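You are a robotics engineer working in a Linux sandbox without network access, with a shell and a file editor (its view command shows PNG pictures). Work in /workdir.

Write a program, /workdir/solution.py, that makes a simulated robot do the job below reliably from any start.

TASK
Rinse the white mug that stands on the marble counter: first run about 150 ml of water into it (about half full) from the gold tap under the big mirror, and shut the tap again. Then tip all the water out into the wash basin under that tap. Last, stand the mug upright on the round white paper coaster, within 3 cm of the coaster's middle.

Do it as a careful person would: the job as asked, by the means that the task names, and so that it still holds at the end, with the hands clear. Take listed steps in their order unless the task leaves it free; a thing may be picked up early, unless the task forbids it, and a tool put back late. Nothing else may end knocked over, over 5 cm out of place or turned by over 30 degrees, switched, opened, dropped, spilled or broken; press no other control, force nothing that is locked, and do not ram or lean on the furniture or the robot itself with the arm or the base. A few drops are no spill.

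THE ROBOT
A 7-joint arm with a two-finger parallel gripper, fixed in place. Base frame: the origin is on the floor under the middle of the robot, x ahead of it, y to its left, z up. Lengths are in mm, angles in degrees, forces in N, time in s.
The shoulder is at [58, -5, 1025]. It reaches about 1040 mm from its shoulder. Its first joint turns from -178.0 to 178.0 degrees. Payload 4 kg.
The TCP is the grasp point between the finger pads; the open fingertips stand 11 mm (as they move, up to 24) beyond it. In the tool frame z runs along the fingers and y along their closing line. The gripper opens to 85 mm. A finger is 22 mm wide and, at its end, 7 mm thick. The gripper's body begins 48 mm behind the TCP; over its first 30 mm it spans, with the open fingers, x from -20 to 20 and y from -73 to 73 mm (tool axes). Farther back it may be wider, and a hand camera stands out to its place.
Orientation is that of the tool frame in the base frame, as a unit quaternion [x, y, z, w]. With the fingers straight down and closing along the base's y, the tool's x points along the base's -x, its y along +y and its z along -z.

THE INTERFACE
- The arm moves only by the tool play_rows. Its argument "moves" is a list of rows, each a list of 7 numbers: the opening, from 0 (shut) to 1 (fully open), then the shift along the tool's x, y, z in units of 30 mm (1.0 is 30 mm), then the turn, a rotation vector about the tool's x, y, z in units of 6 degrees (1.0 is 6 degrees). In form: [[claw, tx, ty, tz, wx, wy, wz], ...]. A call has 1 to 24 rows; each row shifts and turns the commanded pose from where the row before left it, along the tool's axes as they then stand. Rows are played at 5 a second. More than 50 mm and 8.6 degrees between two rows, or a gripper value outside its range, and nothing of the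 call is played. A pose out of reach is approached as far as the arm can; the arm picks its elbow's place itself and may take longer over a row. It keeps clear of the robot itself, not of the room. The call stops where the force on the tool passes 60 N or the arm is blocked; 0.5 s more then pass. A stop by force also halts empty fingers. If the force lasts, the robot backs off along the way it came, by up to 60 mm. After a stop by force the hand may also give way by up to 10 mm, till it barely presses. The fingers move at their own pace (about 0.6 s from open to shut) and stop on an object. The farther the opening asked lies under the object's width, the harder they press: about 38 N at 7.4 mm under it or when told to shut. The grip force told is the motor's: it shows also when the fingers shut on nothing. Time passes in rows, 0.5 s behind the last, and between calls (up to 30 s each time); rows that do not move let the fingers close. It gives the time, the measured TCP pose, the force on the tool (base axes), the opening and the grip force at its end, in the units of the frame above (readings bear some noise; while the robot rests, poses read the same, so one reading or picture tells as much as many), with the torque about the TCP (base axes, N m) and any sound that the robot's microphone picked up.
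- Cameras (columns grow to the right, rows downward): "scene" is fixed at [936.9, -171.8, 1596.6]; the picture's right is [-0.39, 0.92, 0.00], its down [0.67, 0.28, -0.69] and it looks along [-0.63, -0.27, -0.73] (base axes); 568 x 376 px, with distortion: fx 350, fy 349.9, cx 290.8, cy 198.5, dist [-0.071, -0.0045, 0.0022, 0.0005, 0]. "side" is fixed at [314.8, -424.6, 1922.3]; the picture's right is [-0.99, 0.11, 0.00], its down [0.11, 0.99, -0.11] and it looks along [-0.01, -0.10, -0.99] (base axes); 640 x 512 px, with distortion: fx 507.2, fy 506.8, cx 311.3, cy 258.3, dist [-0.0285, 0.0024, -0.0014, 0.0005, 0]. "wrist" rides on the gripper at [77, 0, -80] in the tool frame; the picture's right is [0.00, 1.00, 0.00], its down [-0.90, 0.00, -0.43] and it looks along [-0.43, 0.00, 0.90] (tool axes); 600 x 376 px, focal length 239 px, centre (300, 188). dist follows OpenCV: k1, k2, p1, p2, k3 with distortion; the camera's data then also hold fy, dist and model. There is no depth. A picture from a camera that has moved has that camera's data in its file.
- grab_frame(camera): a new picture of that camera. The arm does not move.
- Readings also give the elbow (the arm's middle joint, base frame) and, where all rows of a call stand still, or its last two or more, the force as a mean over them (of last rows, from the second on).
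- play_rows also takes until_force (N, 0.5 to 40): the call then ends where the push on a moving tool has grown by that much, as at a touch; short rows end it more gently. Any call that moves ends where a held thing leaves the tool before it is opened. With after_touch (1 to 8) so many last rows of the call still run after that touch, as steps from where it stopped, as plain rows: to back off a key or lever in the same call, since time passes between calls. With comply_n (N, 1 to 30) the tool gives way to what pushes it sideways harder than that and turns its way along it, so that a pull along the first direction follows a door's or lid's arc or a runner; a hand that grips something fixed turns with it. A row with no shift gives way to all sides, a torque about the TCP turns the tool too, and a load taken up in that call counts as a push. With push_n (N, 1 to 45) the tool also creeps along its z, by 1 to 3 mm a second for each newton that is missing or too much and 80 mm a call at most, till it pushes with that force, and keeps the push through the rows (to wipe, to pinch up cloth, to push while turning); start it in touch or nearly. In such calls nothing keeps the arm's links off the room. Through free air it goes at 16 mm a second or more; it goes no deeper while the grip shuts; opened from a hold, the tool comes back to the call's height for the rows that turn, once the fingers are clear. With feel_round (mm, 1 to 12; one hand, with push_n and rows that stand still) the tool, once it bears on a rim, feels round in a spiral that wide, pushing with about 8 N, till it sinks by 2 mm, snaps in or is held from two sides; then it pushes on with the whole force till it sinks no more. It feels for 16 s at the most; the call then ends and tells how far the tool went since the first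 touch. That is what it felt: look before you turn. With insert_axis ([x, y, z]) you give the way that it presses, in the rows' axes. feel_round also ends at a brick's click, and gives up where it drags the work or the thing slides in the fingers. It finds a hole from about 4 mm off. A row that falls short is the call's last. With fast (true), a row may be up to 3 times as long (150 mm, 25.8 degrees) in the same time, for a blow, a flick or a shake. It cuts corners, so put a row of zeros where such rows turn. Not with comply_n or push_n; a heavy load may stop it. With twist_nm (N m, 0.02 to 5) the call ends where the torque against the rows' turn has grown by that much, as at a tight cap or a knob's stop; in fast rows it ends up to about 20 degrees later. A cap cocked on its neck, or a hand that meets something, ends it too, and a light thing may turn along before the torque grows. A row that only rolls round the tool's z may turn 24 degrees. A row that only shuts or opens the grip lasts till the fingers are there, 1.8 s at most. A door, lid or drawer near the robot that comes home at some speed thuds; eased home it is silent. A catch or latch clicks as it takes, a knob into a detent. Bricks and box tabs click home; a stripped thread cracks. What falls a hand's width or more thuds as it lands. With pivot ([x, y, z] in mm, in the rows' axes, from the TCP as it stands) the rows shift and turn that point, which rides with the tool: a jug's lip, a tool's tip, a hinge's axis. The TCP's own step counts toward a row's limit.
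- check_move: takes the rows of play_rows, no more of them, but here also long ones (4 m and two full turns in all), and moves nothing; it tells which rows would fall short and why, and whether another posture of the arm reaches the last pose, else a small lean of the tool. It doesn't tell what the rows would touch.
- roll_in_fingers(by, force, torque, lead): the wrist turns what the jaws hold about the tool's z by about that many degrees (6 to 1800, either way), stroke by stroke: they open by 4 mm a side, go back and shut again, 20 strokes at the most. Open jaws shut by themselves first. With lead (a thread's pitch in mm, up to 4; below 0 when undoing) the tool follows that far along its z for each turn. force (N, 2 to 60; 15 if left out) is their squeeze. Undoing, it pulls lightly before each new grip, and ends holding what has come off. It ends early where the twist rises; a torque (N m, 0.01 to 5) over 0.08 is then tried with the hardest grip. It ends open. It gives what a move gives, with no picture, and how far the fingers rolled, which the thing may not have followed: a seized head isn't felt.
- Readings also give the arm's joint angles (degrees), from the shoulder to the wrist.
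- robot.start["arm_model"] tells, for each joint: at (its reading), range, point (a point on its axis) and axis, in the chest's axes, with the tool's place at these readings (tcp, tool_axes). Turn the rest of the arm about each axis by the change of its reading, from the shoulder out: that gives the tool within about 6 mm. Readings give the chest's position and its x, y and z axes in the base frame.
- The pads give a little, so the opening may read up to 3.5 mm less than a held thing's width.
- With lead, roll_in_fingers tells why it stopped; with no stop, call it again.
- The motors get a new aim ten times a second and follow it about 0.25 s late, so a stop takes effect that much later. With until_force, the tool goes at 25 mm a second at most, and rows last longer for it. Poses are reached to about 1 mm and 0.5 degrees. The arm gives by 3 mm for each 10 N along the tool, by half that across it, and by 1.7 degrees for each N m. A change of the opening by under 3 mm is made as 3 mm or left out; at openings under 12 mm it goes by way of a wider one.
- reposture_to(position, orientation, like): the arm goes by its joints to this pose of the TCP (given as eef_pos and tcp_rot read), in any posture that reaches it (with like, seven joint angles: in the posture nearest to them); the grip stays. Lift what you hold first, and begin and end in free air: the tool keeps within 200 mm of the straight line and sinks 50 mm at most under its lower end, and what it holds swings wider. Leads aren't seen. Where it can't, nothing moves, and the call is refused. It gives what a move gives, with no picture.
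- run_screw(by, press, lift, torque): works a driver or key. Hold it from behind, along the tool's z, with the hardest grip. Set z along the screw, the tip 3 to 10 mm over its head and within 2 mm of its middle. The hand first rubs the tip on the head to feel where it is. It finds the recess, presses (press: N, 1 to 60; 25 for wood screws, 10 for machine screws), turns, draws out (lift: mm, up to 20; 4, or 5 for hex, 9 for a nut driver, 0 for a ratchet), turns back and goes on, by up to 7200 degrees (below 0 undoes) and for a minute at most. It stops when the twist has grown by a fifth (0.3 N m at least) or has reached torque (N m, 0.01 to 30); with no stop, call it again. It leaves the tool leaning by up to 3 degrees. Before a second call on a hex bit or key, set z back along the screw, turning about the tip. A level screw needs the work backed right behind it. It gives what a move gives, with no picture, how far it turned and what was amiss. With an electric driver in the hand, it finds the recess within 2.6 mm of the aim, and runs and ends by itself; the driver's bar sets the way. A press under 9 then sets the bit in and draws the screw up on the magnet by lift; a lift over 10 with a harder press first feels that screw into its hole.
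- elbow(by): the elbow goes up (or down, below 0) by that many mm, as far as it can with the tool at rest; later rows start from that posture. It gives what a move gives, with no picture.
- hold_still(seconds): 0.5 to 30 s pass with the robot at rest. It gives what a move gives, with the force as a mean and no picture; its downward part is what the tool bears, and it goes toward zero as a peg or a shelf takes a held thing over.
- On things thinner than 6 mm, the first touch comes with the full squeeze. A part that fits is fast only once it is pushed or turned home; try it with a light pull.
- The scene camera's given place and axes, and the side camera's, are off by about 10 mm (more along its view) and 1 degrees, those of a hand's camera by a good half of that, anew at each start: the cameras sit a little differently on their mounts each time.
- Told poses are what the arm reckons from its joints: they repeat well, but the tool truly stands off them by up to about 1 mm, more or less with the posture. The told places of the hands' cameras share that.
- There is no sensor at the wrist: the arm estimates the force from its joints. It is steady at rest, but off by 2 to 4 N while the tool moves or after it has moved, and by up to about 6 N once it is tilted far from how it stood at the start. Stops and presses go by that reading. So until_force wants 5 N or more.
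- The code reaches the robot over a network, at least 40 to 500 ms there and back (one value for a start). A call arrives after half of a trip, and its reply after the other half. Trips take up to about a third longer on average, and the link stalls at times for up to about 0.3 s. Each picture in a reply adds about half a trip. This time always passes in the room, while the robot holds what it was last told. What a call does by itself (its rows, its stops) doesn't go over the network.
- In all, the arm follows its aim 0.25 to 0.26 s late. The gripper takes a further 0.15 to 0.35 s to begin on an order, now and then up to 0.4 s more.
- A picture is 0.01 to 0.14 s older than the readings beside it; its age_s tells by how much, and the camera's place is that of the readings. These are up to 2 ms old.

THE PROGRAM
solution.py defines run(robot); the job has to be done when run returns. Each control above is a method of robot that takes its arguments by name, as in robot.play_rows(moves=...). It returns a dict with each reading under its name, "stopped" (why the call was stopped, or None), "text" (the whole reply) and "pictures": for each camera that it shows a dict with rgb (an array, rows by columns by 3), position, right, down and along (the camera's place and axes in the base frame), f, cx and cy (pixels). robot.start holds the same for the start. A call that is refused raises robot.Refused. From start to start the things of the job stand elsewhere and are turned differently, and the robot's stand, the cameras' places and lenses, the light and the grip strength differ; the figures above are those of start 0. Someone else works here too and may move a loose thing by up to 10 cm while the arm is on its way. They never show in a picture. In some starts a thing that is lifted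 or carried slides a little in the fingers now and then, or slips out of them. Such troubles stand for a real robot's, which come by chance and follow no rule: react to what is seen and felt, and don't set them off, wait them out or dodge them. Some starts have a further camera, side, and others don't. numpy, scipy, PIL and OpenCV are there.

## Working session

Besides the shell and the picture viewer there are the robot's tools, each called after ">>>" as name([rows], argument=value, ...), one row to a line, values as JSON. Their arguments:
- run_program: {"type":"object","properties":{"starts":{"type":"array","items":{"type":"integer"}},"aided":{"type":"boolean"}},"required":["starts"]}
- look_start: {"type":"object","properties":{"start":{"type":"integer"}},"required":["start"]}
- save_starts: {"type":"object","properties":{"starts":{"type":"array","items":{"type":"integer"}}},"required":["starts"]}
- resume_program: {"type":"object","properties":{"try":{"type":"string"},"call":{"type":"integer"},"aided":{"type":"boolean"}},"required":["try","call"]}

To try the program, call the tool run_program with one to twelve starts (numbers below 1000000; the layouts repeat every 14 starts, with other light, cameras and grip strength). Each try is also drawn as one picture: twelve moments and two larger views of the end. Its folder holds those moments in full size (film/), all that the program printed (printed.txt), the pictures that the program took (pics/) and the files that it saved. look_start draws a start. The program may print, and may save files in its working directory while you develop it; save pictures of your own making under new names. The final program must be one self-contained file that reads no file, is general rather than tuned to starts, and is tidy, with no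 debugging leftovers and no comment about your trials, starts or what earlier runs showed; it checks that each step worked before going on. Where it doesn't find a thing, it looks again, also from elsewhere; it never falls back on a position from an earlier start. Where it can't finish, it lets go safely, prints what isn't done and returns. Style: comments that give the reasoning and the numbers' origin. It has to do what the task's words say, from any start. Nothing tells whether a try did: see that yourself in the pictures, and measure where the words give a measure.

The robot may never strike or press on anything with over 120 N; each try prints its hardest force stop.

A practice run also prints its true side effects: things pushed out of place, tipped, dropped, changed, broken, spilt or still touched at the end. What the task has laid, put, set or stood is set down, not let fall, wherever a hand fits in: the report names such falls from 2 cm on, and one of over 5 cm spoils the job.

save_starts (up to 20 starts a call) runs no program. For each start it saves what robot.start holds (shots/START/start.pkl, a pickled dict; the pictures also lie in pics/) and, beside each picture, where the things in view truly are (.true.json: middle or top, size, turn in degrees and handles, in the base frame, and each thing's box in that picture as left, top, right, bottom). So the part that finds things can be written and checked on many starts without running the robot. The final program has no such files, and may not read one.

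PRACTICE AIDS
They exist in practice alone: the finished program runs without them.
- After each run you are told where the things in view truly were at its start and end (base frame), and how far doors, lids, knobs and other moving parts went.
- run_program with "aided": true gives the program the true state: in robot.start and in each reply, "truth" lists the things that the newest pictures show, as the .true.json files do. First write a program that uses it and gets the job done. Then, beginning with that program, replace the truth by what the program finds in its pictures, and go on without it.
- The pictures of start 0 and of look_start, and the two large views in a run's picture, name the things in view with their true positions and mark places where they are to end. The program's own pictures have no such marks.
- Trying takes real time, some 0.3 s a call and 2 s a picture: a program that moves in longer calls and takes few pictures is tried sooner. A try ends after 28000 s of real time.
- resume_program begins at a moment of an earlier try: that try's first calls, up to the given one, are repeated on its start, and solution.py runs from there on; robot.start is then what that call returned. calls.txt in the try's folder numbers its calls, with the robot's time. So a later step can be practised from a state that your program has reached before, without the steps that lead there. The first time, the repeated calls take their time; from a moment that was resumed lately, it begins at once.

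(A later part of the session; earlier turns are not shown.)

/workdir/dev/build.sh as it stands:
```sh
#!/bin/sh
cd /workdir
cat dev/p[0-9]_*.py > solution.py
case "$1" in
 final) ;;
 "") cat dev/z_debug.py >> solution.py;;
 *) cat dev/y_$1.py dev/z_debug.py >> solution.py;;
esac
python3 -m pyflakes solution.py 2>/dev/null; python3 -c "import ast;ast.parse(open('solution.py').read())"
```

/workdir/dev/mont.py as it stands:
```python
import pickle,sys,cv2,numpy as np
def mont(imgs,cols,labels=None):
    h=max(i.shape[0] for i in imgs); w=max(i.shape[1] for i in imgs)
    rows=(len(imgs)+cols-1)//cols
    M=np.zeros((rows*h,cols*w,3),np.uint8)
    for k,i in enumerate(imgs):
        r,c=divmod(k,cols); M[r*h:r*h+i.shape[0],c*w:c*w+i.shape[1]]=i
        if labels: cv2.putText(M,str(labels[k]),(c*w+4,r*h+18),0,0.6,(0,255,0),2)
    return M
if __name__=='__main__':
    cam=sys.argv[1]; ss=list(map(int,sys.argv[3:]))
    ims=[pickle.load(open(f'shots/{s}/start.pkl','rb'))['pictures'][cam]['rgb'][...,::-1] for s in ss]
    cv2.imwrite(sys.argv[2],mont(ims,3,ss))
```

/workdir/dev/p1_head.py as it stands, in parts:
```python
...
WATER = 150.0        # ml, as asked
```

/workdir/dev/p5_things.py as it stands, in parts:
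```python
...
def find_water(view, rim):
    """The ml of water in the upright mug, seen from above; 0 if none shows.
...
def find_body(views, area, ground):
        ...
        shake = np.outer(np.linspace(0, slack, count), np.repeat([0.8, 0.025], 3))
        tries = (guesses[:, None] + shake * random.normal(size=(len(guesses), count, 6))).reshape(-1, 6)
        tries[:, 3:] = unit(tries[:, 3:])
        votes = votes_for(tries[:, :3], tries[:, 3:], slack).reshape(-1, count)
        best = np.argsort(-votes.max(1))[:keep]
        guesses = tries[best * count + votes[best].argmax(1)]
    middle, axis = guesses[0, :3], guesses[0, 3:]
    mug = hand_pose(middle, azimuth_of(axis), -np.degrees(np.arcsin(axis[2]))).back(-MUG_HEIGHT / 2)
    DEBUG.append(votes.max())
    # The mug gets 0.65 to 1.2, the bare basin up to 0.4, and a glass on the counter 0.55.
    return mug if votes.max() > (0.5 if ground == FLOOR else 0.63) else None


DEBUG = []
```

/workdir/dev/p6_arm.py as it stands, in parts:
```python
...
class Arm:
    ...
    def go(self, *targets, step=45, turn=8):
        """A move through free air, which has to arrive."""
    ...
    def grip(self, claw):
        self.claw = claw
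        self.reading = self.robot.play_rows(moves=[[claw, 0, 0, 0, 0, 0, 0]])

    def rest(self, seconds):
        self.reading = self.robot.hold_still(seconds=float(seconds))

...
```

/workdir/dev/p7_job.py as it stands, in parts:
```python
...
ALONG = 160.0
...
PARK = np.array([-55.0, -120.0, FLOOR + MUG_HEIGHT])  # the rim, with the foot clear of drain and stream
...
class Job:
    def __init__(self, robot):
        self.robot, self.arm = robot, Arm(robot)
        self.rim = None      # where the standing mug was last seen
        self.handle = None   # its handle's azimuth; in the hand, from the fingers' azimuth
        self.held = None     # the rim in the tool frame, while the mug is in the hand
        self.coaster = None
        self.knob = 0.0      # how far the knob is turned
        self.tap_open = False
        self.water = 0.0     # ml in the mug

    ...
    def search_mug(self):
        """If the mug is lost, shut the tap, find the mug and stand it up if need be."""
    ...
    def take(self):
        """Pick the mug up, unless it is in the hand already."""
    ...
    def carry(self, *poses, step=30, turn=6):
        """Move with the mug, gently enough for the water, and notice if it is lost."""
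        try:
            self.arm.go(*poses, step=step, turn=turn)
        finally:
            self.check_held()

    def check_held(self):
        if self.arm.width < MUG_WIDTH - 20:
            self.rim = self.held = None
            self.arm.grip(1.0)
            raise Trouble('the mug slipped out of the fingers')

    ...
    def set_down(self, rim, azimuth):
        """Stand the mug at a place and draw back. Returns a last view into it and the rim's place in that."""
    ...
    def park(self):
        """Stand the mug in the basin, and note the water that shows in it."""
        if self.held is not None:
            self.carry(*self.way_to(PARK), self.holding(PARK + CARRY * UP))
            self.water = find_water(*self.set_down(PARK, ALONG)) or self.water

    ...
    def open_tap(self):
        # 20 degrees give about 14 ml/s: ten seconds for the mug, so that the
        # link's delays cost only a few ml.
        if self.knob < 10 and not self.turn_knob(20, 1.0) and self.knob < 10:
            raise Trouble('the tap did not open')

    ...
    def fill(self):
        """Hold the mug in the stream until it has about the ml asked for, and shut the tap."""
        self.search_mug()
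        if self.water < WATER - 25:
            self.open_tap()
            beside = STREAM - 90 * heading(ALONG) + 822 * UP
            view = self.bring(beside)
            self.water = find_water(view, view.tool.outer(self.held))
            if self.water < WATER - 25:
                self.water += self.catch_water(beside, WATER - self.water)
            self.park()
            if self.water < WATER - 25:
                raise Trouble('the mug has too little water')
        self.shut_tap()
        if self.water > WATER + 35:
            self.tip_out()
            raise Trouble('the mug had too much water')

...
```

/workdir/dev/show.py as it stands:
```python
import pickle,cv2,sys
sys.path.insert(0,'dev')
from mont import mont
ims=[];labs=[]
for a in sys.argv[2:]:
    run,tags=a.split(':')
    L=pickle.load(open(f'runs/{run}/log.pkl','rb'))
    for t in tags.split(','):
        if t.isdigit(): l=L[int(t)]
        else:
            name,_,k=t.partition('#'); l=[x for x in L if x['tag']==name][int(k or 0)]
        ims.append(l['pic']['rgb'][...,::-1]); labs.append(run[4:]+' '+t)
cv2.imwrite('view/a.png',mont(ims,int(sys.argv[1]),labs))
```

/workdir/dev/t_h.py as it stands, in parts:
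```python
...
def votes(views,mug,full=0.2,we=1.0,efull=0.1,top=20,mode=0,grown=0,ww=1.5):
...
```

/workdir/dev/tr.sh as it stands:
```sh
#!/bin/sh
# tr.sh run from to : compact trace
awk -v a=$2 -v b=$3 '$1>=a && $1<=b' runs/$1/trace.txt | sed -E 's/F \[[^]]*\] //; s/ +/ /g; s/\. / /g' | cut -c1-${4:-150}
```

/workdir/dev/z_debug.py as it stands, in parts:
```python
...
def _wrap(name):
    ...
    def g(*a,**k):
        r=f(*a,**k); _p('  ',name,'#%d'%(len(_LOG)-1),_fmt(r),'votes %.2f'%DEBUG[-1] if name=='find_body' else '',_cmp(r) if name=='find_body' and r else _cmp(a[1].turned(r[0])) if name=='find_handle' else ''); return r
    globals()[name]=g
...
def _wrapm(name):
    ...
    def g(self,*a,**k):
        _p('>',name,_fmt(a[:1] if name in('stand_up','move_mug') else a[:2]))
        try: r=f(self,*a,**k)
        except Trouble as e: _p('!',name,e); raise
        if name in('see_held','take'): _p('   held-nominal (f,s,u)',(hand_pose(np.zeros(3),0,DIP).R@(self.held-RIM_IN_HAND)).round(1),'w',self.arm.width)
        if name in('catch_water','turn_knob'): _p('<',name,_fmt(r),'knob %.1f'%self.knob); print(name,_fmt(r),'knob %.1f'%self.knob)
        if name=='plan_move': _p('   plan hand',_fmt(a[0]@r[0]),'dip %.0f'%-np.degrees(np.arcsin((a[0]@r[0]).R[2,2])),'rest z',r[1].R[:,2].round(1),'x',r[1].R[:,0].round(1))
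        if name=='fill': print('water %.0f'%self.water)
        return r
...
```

```bash
cd /workdir; grep -E "find_coaster|TRUE coaster|!|> set_down" runs/019_start18/trace.txt | cut -c1-110; for r in runs/019_*; do echo $r $(grep -E "find_water" $r/trace.txt | awk '$4>0{printf "%.0f ",$4}') "|" $(grep "< catch" $r/trace.txt | awk '{print $4}') ; done; grep -A16 "> catch" runs/019_start17/trace.txt | cut -c1-100
```

```text
18.6    TRUE coaster [-336.4  -32.1  820. ]
86.2 > set_down [ -55. -120.  775.] 160.000
148.7 > set_down [ -55. -120.  775.] 160.000
199.2    find_coaster #18 [-339.  -29.  820.]  
244.5    find_coaster #25 [-338.  -30.  820.]  
246.8    find_coaster #26 [-339.  -29.  820.]  
246.8 > set_down [-339.  -29.  915.] 160.000
261.8    find_coaster_under #28 [-336.8  -31.   820. ]  
264.4    find_coaster_under #29 [-337.7  -30.5  820. ]  
264.4 ! place the mug is not in the middle of the coaster
294.3    find_coaster #34 [-340.7  -31.5  820. ]  
296.6    find_coaster #35 [-339.7  -30.5  820. ]  
296.6 > set_down [-339.7  -30.5  915. ] 160.000
308.6    find_coaster_under #37 [-342.5  -27.2  820. ]  
runs/019_start14 149 | 159.402
runs/019_start15 152 | 160.026
runs/019_start16 156 | 156.854
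runs/019_start17 132 | 152.360
runs/019_start18 144 | 149.580
runs/019_start19 153 | 154.065
runs/019_start20 150 | 154.415
runs/019_start21 136 | 149.106
runs/019_start22 145 | 153.035
runs/019_start23 143 | 148.353
runs/019_start24 139 | 156.268
runs/019_start26 147 | 151.495
83.0 > catch_water [ 95.6 -28.8 822. ] 150.000
85.1 play_ 6 [ 89.4 -26.7 800.2] az160 F [-6.72, -1.3, -3.3] w 77.2 35.1 q [-114, 64, -9, 98, 101, -
86.8 play_ 5 [ 16.1  -0.3 799.9] az160 F [-6.8, -0.6, -1.88] w 77.2 35.4 q [-107, 65, -12, 97, 94, -
88.3 hold_ 0 [ 16.3  -0.3 799.9] az160 F [-5.7, 0.24, -2.35] w 77.2 35.6 q [-107, 65, -12, 97, 94, -
89.9 hold_ 0 [ 16.3  -0.3 799.8] az160 F [-5.72, 0.25, -2.6] w 77.2 35.5 q [-107, 65, -12, 97, 94, -
91.5 hold_ 0 [ 16.2  -0.3 799.8] az160 F [-5.74, 0.23, -2.86] w 77.2 35.9 q [-107, 65, -12, 97, 94, 
93.1 hold_ 0 [ 16.2  -0.3 799.7] az160 F [-5.74, 0.25, -3.06] w 77.2 35.6 q [-107, 65, -12, 97, 94, 
94.5 hold_ 0 [ 16.2  -0.3 799.7] az160 F [-5.77, 0.23, -3.3] w 77.2 36.1 q [-107, 65, -12, 97, 94, -
96.1 play_ 5 [ 89.  -26.5 800.6] az160 F [-5.6, -0.41, -3.7] w 77.2 35.1 q [-114, 64, -9, 98, 101, -
97.9 play_ 6 [ 97.8 -29.6 799.6] az160 F [-4.48, 0.57, -4.72] w 77.2 35.5 q [-101, 50, 0, 100, 110, 
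97.9 < catch_water 152.360 knob 19.5
97.9 > park 
101.0 play_ 12 [ -53.3 -121.4  787.3] az160 F [-5.46, -1.27, -3.23] w 77.2 35.7 q [-89, 48, -11, 119
101.0 > set_down [ -55. -120.  775.] 160.000
102.2 play_ 3 [ -53.2 -121.4  787.3] az160 F [-5.68, -0.72, -2.67] w 77.2 35.9 q [-89, 48, -11, 119,
102.2 > see_held 
102.2    TRUE #10 mug [ -57.2 -119.9  808.5] h6 tilt 1
```

```bash
cd /workdir; sh dev/tr.sh 019_start18 244 266 175 | sed -E 's/ q \[[^]]*\]//'; sh dev/tr.sh 019_start18 84 152 175 | grep -E "held-nom|find_water|catch|> park"; python3 dev/show.py 3 019_start18:26,27,28,29,36,37
```

```text
244.5 play_ 13 [-144.8 -99.2 933.6] az160 w 77.7 26.8 
244.5 > see_held 
244.5 TRUE #25 mug [-160.3 -94.2 942.5] h6 tilt 13 centre [-141 -92 895.] handle [-87 -87 892.]
244.5 find_held_rim #25 [-152.7 -97.2 945.2] 
244.5 held-nominal (f,s,u) [ 5.1 0.8 -12.4] w 77.7
244.5 find_coaster #25 [-338 -30 820.] 
246.8 play_ 4 [-189.9 -83.8 938.2] az160 w 77.7 27.3 
246.8 > see_held 
246.8 TRUE #26 mug [-205.3 -79.1 947.5] h6 tilt 13 centre [-186 -77 900.] handle [-132 -72 897.]
246.8 find_held_rim #26 [-197.2 -81.7 950 ] 
246.8 held-nominal (f,s,u) [ 4.6 0.5 -12.2] w 77.7
246.8 find_coaster #26 [-339 -29 820.] 
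246.8 > set_down [-339 -29 915.] 160.000
249.8 play_ 8 [-332.2 -31.7 938.6] az160 w 77.7 26.8 
249.8 > see_held 
249.8 TRUE #27 mug [-347.2 -26.9 942.5] h6 tilt 12 centre [-328 -25 895.] handle [-274 -20 894.]
249.8 find_held_rim #27 [-340.4 -29.3 945.8] 
249.8 held-nominal (f,s,u) [ 5.5 0.5 -16.8] w 77.7
251.8 play_ 3 [-330.9 -31.9 919 ] az160 w 77.7 27.0 
253.5 play_ 2 [-331 -30.9 912.5] az160 w 77.7 26.9 stopped in row 2: the force on the tool changed by as much as was asked; the commanded p
254.9 play_ 2 [-330.9 -31.4 912.4] az160 w 77.7 27.0 stopped in row 2: the force on the tool changed by as much as was asked; the commanded
256.5 play_ 2 [-331.3 -31.2 912 ] az160 w 77.7 27.2 stopped in row 2: the force on the tool changed by as much as was asked; the commanded 
257.9 play_ 1 [-331.3 -31.1 912.3] az160 w 85.3 0.1 
260.1 play_ 7 [-257.7 -57.7 989.5] az160 w 85.3 0.0 
261.8 play_ 4 [-177.1 -88.6 967 ] az160 w 85.3 0.1 
261.8 TRUE #28 mug [-360.1 -24.2 915.5] h7 tilt 0
261.8 find_mug #28 [-360.8 -24 915 ] 
261.8 find_coaster_under #28 [-336.8 -31 820 ] 
264.4 play_ 6 [-238.7 -146.6 966.4] az135 w 85.3 0.0 
264.4 TRUE #29 mug [-360.1 -24.2 915.5] h7 tilt 0
264.4 find_mug #29 [-360.7 -22.5 915 ] 
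264.4 find_coaster_under #29 [-337.7 -30.5 820 ] 
264.4 ! place the mug is not in the middle of the coaster
264.4 > place 
264.4 > search_mug 
264.4 > search_coaster 
264.4 > take 
264.4 > inspect 
87.6 held-nominal (f,s,u) [ 10.8 1.2 -37.1] w 77.9
95.2 find_water #10 0.000 
125.2 held-nominal (f,s,u) [0.1 0.8 0.1] w 77.7
128.5 held-nominal (f,s,u) [-0.3 0.3 0.5] w 77.7
128.5 find_water #15 0.000 
128.5 > catch_water [ 95.6 -28.8 822 ] 150.000
145.4 < catch_water 149.580 knob 18.9
145.4 > park 
150.1 held-nominal (f,s,u) [-0.5 0.6 0.5] w 77.7
```

View /workdir/view/a.png

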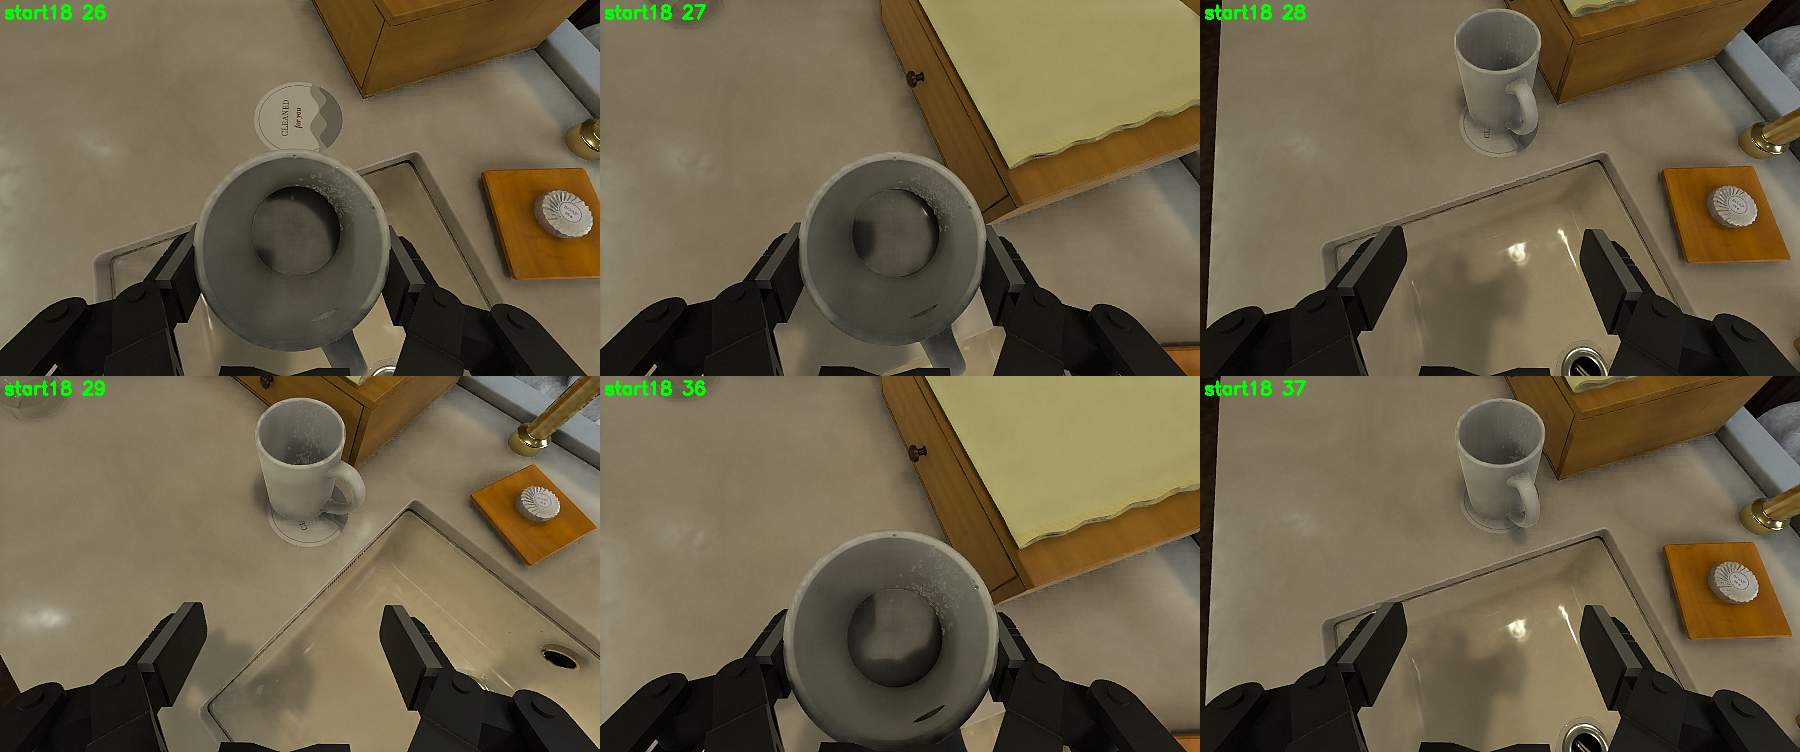

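```bash
cd /workdir/dev; python3 - <<'E'
def rep(s,a,b):
    assert s.count(a)==1,(s.count(a),a); return s.replace(a,b)
s=open('p7_job.py').read()
s=rep(s,"""            self.arm.go(*poses, step=step, turn=turn)
        finally:
""","""            self.arm.go(*poses, step=step, turn=turn)
        except Trouble:
            self.arm.rest(0.6)  # the time that the fingers need to close on nothing
            raise
        finally:
""")
s=rep(s,"""            self.rim = self.held = None
            self.arm.grip(1.0)""","""            self.rim = self.held = self.water = None
            self.arm.grip(1.0)""")
s=rep(s,"self.water = 0.0     # ml in the mug","self.water = 0.0     # ml in the mug; None after a fall")
s=rep(s,"self.water = find_water(*self.set_down(PARK, ALONG)) or self.water","self.water = find_water(*self.set_down(PARK, ALONG)) or self.water or 0.0")
s=rep(s,"""        self.search_mug()
        if self.water < WATER - 25:
            self.open_tap()""","""        self.search_mug()
        if self.water is None:  # see what the fall has left in it, and get it from under the tap
            self.take()
            self.park()
        if self.water < WATER - 25:
            self.open_tap()""")
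open('p7_job.py','w').write(s)
s=open('p5_things.py').read()
s=rep(s,"    DEBUG.append(votes.max())\n","")
s=rep(s,"\n\nDEBUG = []","")
open('p5_things.py','w').write(s)
s=open('z_debug.py').read()
s=rep(s,"'votes %.2f'%DEBUG[-1] if name=='find_body' else '',","")
s=rep(s,"print('water %.0f'%self.water)","print('water',round(self.water))")
open('z_debug.py','w').write(s)
E
tail -c 200 p5_things.py | cat -A | tail -3; cat p2_view.py p3_room.py p4_fit.py
```

```text
    # The mug gets 0.65 to 1.2, the bare basin up to 0.4, and a glass on the counter 0.55.$
    return mug if votes.max() > (0.5 if ground == FLOOR else 0.63) else None$
$


# ---------------------------------------------------------------- geometry

def turn_z(degrees):
    return Rotation.from_euler('z', degrees, degrees=True).as_matrix()


def turn_by(vector):
    return Rotation.from_rotvec(vector, degrees=True).as_matrix()


def wrap(degrees):
    return (degrees + 180.0) % 360.0 - 180.0


def unit(vectors):
    return vectors / (np.linalg.norm(vectors, axis=-1, keepdims=True) + 1e-9)


def azimuth_of(vector):
    return np.degrees(np.arctan2(vector[1], vector[0]))


def heading(degrees):
    """Level unit vector(s) at an azimuth."""
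    a = np.radians(degrees)
    return np.stack([np.cos(a), np.sin(a), np.zeros_like(a)], -1)


class Pose:
    """A position p and axes R (columns), both given in an outer frame."""

    def __init__(self, p, R):
        self.p, self.R = np.array(p, float), np.array(R, float)

    def outer(self, points):
        return np.asarray(points, float) @ self.R.T + self.p

    def inner(self, points):
        return (np.asarray(points, float) - self.p) @ self.R

    def __matmul__(self, other):
        return Pose(self.outer(other.p), self.R @ other.R)

    def inverse(self):
        return Pose(-self.R.T @ self.p, self.R.T)

    def shifted(self, by):
        return Pose(self.p + by, self.R)

    def back(self, by):
        """Drawn back along its own z: for the hand, along the fingers."""
        return self.shifted(-by * self.R[:, 2])

    def turn_to(self, other):
        """The rotation vector to another pose, in this one's axes."""
        return Rotation.from_matrix(self.R.T @ other.R).as_rotvec(degrees=True)

    def turned(self, by):
        """Turned about its own z."""
        return Pose(self.p, self.R @ turn_z(by))


UNMOVED = Pose(np.zeros(3), np.eye(3))


def hand_pose(p, azimuth, dip, roll=0.0):
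    """Fingers along an azimuth and dipped under the level; unrolled, they
    close level and the camera is on top."""
    ahead, d = heading(azimuth), np.radians(dip)
    z = ahead * np.cos(d) - UP * np.sin(d)
    x = ahead * np.sin(d) + UP * np.cos(d)
    return Pose(p, np.column_stack([x, np.cross(z, x), z]) @ turn_z(roll))


# ---------------------------------------------------------------- pictures

class View:
    """A picture and the pose of its camera.

    It is kept as logarithms, so that differences do not depend on the light:
    `light` is the brightness and `warmth` is red over blue. Marble is warm,
    gold is warmer, and the mug and the coaster are much less so.
    """

    def __init__(self, picture, tool=None):
        rgb = cv2.GaussianBlur(picture['rgb'].astype(np.float32), (0, 0), 0.7)
        log = np.log(rgb + 8.0)
        self.light = log.mean(2)
        self.warmth = cv2.GaussianBlur(log[..., 0] - log[..., 2], (0, 0), 0.8)
        axes = [picture[key] for key in ('right', 'down', 'along')]
        self.camera = Pose(picture['position'], np.column_stack(axes))
        self.focal = np.array([picture['f'], picture.get('fy', picture['f'])])
        self.centre = np.array([picture['cx'], picture['cy']])
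        self.dist = picture.get('dist')
        self.tool = tool
        # The fingers fill two wedges in the lower part of a wrist picture.
        self.free = np.ones(self.light.shape, np.uint8)
        if tool is not None:
            v, u = np.indices(self.free.shape)
            aside = np.abs(u - self.centre[0])
            self.free[(v > 222) & (aside > 45) & (aside < 135 + 1.7 * (v - 222))] = 0

    def without(self, *bodies):
        """The view less what some convex bodies, each given by points, cover of it."""
        view = copy.copy(self)
        view.free = self.free.copy()
        for pixels in map(self.project, bodies):
            pixels = np.clip(pixels[pixels[:, 0] > -1e4], -3000, 3000).astype(np.int32)
            if len(pixels):
                cv2.fillConvexPoly(view.free, cv2.convexHull(pixels), 0)
        return view

    def project(self, points, camera=None):
        local = (camera or self.camera).inner(points)
        xy = local[..., :2] / np.maximum(local[..., 2:], 1.0)
        if self.dist is not None:
            k1, k2, p1, p2, k3 = self.dist
            x, y = xy[..., 0], xy[..., 1]
            r = np.minimum(x * x + y * y, 2.0)  # the model folds back far outside the picture
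            gain = 1 + r * (k1 + r * (k2 + r * k3))
            xy = np.stack([x * gain + 2 * p1 * x * y + p2 * (r + 2 * x * x),
                           y * gain + 2 * p2 * x * y + p1 * (r + 2 * y * y)], -1)
        return np.where(local[..., 2:] > 1.0, self.centre + self.focal * xy, -1e4)

    def sample(self, image, pixels, masked=True):
        """Values at a 2-d array of pixels; NaN outside the picture and on the fingers."""
        pixels = np.clip(pixels, -1e4, 1e4).astype(np.float32)
        values = cv2.remap(image, pixels, None, cv2.INTER_LINEAR, borderValue=np.nan)
        if masked:
            values[cv2.remap(self.free, pixels, None, cv2.INTER_NEAREST) == 0] = np.nan
        return values

    def plan(self, image, z, xs, ys):
        """The picture as seen from straight above, true to scale at the height z."""
        x, y = np.meshgrid(xs, ys)
        return self.sample(image, self.project(np.stack([x, y, np.full(x.shape, z)], -1)))

    def around(self, image, centre, inner, outer):
        """The median over a level ring between two radii; NaN if it is out of sight."""
        values = self.sample(image, self.project([ring(centre, r) for r in np.linspace(inner, outer, 4)]))
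        values = values[np.isfinite(values)]
        return np.median(values) if values.size > 16 else np.nan

    def edges(self, pixels, normals, reach, kind='step', masked=True):
        """Search along each normal for an edge: its offset in pixels and its contrast.

        A 'step' gets lighter along the normal, a 'line' is thin and dark, and
        at 'either' or 'warmth' the brightness or the colour changes either way.
        """
        steps = np.arange(-reach - 3.0, reach + 3.1, 0.5)
        where = pixels[:, None] + steps[None, :, None] * normals[:, None]
        if kind == 'warmth':
            profile = self.sample(self.warmth, where, masked)
        else:  # on a linear scale: logarithms would pull an edge to its dark side
            profile = np.exp(self.sample(self.light, where, masked))
            profile /= profile.mean(1, keepdims=True)
        if kind == 'line':
            response = np.minimum(profile[:, :-8], profile[:, 8:]) - profile[:, 4:-4]
        else:
            response = profile[:, 6:-2] - profile[:, 2:-6]
        response = np.nan_to_num(response if kind in ('step', 'line') else np.abs(response))
        rows = np.arange(len(pixels))
        k = np.argmax(response[:, 1:-1], 1) + 1
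        before, peak, after = (response[rows, k + i] for i in (-1, 0, 1))
        bend = before - 2 * peak + after
        offset = steps[k + 4] + 0.25 * (before - after) / np.minimum(bend, -1e-6)
        return offset, np.where((peak >= before) & (peak >= after), peak, 0.0)


def line(a, b, count):
    return np.linspace(np.array(a, float), np.array(b, float), count)


def ring(centre, radius, count=48):
    """A level circle; it runs clockwise, so its outside is on the left."""
    return centre + radius * heading(np.linspace(360, 0, count, endpoint=False))


def arc(radius, start, end, count):
    return radius * heading(np.linspace(start, end, count))


def lattice(*axes):
    return np.stack(np.meshgrid(*axes), -1).reshape(-1, 3)


def left_normals(pixels):
    """Unit normals of a curve in a picture, toward its left side."""
    return unit(np.gradient(pixels, axis=-2))[..., ::-1] * [1, -1]


# ---------------------------------------------------------------- finding the basin

CELL = 6.0
GRID_X = np.arange(-1320.0, 1020.0, CELL)
GRID_Y = np.arange(0.0, 1080.0, CELL)
YAWS = np.arange(0.0, 360.0, 2.0)
# The robot stands before the counter with the basin in reach: these origins.
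STANDS = (slice(*np.searchsorted(GRID_Y, [440, 860])), slice(*np.searchsorted(GRID_X, [-700, 600])))


def slide(grid, dx, dy):
    """The grid's values dx, dy mm away from each cell."""
    return np.roll(grid, (-int(round(dy / CELL)), -int(round(dx / CELL))), (0, 1))


def patch_mean(grid, x0, x1, y0, y1):
    """For each cell as the room's origin: the mean over that patch of the room."""
    size = (int((x1 - x0) / CELL) // 2 * 2 + 1, int((y1 - y0) / CELL) // 2 * 2 + 1)
    return slide(cv2.blur(grid, size), (x0 + x1) / 2, (y0 + y1) / 2)


def evidence(contrast, full, slack=0):
    """A contrast as a vote from 0 to 1, allowed to lie `slack` cells off.
    What is out of sight gets a weak vote: it is neither found nor missing."""
    vote = np.nan_to_num(np.clip(contrast / full, 0, 1), nan=0.25)
    return cv2.dilate(vote, np.ones((2 * slack + 1,) * 2, np.uint8))


def basin_scores(view):
    """How well the fixed fittings match a picture, for each yaw and origin.

    The second basin and the mirror image have the same shape, but neither has
    both the counter's front edge before it and the dark joint on its right.
    """
    axis = np.arange(-1800.0, 1800.0, CELL / 2)
    layers = [(view.light, COUNTER), (view.light, FLOOR),
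              (view.warmth, KNOB[2]), (view.warmth, SPOUT_TOP - 15)]
    plans = np.dstack([cv2.GaussianBlur(view.plan(image, z, axis, axis), (3, 3), 0) for image, z in layers])
    left, right, near, far = OPENING
    scores = []
    for yaw in YAWS:
        R = turn_z(yaw)[:2, :2]
        warp = np.column_stack([2 * R, (R @ [GRID_X[0], GRID_Y[0]] - axis[0]) / (CELL / 2)])
        top, floor, brass, gold = cv2.split(cv2.warpAffine(
            plans, warp, (len(GRID_X), len(GRID_Y)),
            flags=cv2.INTER_LINEAR | cv2.WARP_INVERSE_MAP, borderValue=[np.nan] * 4))
        across_x = np.abs(slide(top, 6, 0) - slide(top, -6, 0))
        across_y = np.abs(slide(top, 0, 6) - slide(top, 0, -6))
        sides = evidence(across_x - 2 * across_y, 0.08, 1)
        ends = evidence(across_y - 2 * across_x, 0.08, 1)
        busy = evidence(np.hypot(across_x, across_y) - 0.04, 0.1)
        front = evidence(slide(top, 0, 12) - slide(top, 0, -12), 0.7)
        joint = evidence(np.minimum(slide(top, 12, 0), slide(top, -12, 0)) - top, 0.15, 1)
        around = [slide(floor, *step) for step in ((42, 0), (-42, 0), (0, 42), (0, -42))]
        drain = evidence(np.min(around, 0) - cv2.GaussianBlur(floor, (3, 3), 2), 0.6, 2)
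        spout = evidence(gold - np.maximum(slide(gold, 72, 0), slide(gold, -72, 0)), 0.25, 1)
        knob = evidence(brass - np.maximum(slide(brass, 54, 0), slide(brass, 0, -90)), 0.25, 1)
        box = evidence(brass - slide(brass, 0, -260), 0.4)
        score = (2 * patch_mean(front, -550, JOINT_X, FRONT_Y, FRONT_Y)
                 + patch_mean(joint, JOINT_X, JOINT_X, -350, 100)
                 + 0.5 * sum(patch_mean(sides, x, x, near, far) for x in (left, right))
                 + 0.5 * sum(patch_mean(ends, left, right, y, y) for y in (near, far))
                 + slide(drain, *DRAIN[:2])
                 + patch_mean(spout, 10, 10, 20, 150)
                 + 0.5 * slide(knob, *KNOB[:2])
                 + patch_mean(box, -620, -360, 70, 200) - patch_mean(box, -280, 330, -60, 40)
                 - patch_mean(busy, -300, 330, -345, -285)
                 - patch_mean(busy, left + 40, right - 40, near + 40, -80))
        scores.append(score[STANDS])
    return np.array(scores)


def rough_room(scores):
    """The best room frame from the scores of one or more pictures, and its lead
    over the best frame that is clearly another one."""
    # Cameras disagree by up to 3 cm and 2 degrees, so each may vote for its neighbours.
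    total = sum(maximum_filter(s, (3, 9, 9), mode=('wrap', 'nearest', 'nearest')) + 0.5 * s
                for s in scores)
    k, j, i = np.unravel_index(np.argmax(total), total.shape)
    R = turn_z(YAWS[k])
    origin = R @ [GRID_X[STANDS[1]][i], GRID_Y[STANDS[0]][j], 0.0]
    rivals = total.copy()
    rivals[np.abs(wrap(YAWS - YAWS[k])) <= 8, max(j - 15, 0):j + 16, max(i - 20, 0):i + 21] = -np.inf
    return Pose(origin, R), (total[k, j, i] - rivals.max()) / 1.5


# ---------------------------------------------------------------- fitting the room

def fittings(eye):
    """The fixed edges that a camera at this place sees well: (name, points, kind).

    A wall of the basin counts only where the camera looks at its face.
    """
    left, right, near, far = OPENING
    edges = [('front', line((-700, FRONT_Y, COUNTER), (340, FRONT_Y, COUNTER), 60), 'step'),
             ('joint', line((JOINT_X, -350, COUNTER), (JOINT_X, 80, COUNTER), 25), 'line'),
             ('drain', ring(DRAIN, DRAIN_RADIUS, 24), 'step')]
    walls = [(eye[0] > left + 100, (left, near + 15), (left, far - 15)),
             (eye[0] < right - 100, (right, far - 15), (right, near + 15)),
             (eye[1] < far - 100, (left + 15, far), (right - 15, far))]
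    for facing, a, b in walls:
        if facing:
            edges.append(('wall', line((*a, COUNTER), (*b, COUNTER), 25), 'step'))
            edges.append(('seam', line((*a, SEAM), (*b, SEAM), 25), 'line'))
    return edges


# Lower and front edges of the open finger pads (tool frame), dark on their right.
PAD_EDGES = [line((-11, -43.3, -2), (-11, -43.3, -18), 10), line((-11, 43.3, -18), (-11, 43.3, -2), 10),
             line((11, -48, 8.4), (11, -44.3, 8.4), 5), line((11, 44.3, 8.4), (11, 48, 8.4), 5)]


def fit_room(views, room, mount):
    """Fit the room's place and the wrist camera's true seat to wrist pictures.

    The camera is told to about 6 mm and 0.7 degrees only, too little for a mug
    that leaves 3.5 mm beside each finger. The fingers in the picture tie it to
    the hand, and the fittings from several sides settle the rest.
    Returns the room, the mount and the share of the edge points that match.
    """
    def unpack(x):
        return Pose(room.p + [x[0], x[1], 0], room.R @ turn_z(x[2])), Pose(x[3:6], turn_by(x[6:]))

    curves = [(view, *edge) for view in views for edge in fittings(room.inner(view.camera.p))]
    curves += [(view, 'pad', view.tool.outer(points), 'step') for view in views[:2] for points in PAD_EDGES]

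    def drawn(x):
        place, seat = unpack(x)
        return [view.project(points if name == 'pad' else place.outer(points), view.camera @ seat)
                for view, name, points, _ in curves]

    def misfit(x, found, normals, weights, scale):
        errors = ((np.vstack(drawn(x)) - found) * normals).sum(1) * weights
        # Wrong edges count for little (Cauchy's loss); the limits of belief count in full.
        errors = scale * np.sign(errors) * np.sqrt(np.log1p((errors / scale) ** 2))
        return np.concatenate([errors, x[:3] / [50, 50, 5], x[3:6] / 6, x[6:] / 0.7])

    x = np.concatenate([np.zeros(3), mount.p, Rotation.from_matrix(mount.R).as_rotvec(degrees=True)])
    for reach in (20, 10, 5, 3, 2.5):
        found, normals, weights, in_sight = [], [], [], []
        for (view, name, _, kind), pixels in zip(curves, drawn(x)):
            across = left_normals(pixels)
            offset, contrast = view.edges(pixels, across, reach, kind, masked=name != 'pad')
            # A wall's top and its seam lie a few pixels apart: they join once the fit is close.
            weights.append((contrast > 0.04) * (reach <= 5 or name not in ('wall', 'seam')))
            found.append(pixels + offset[:, None] * across)
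            normals.append(across)
            in_sight.append(np.isfinite(view.sample(view.light, pixels[None], name != 'pad')[0]))
        found, normals, weights = np.vstack(found), np.vstack(normals), np.concatenate(weights)
        fit = least_squares(misfit, x, args=(found, normals, weights, max(0.5, reach / 5)),
                            x_scale='jac', max_nfev=20)
        x = fit.x
    matched = weights & (np.abs(fit.fun[:len(weights)]) < 0.65)
    return (*unpack(x), matched.sum() / max(np.concatenate(in_sight).sum(), 100))
```

```bash
cd /workdir; dev/build.sh
```

```text
(no output)
```

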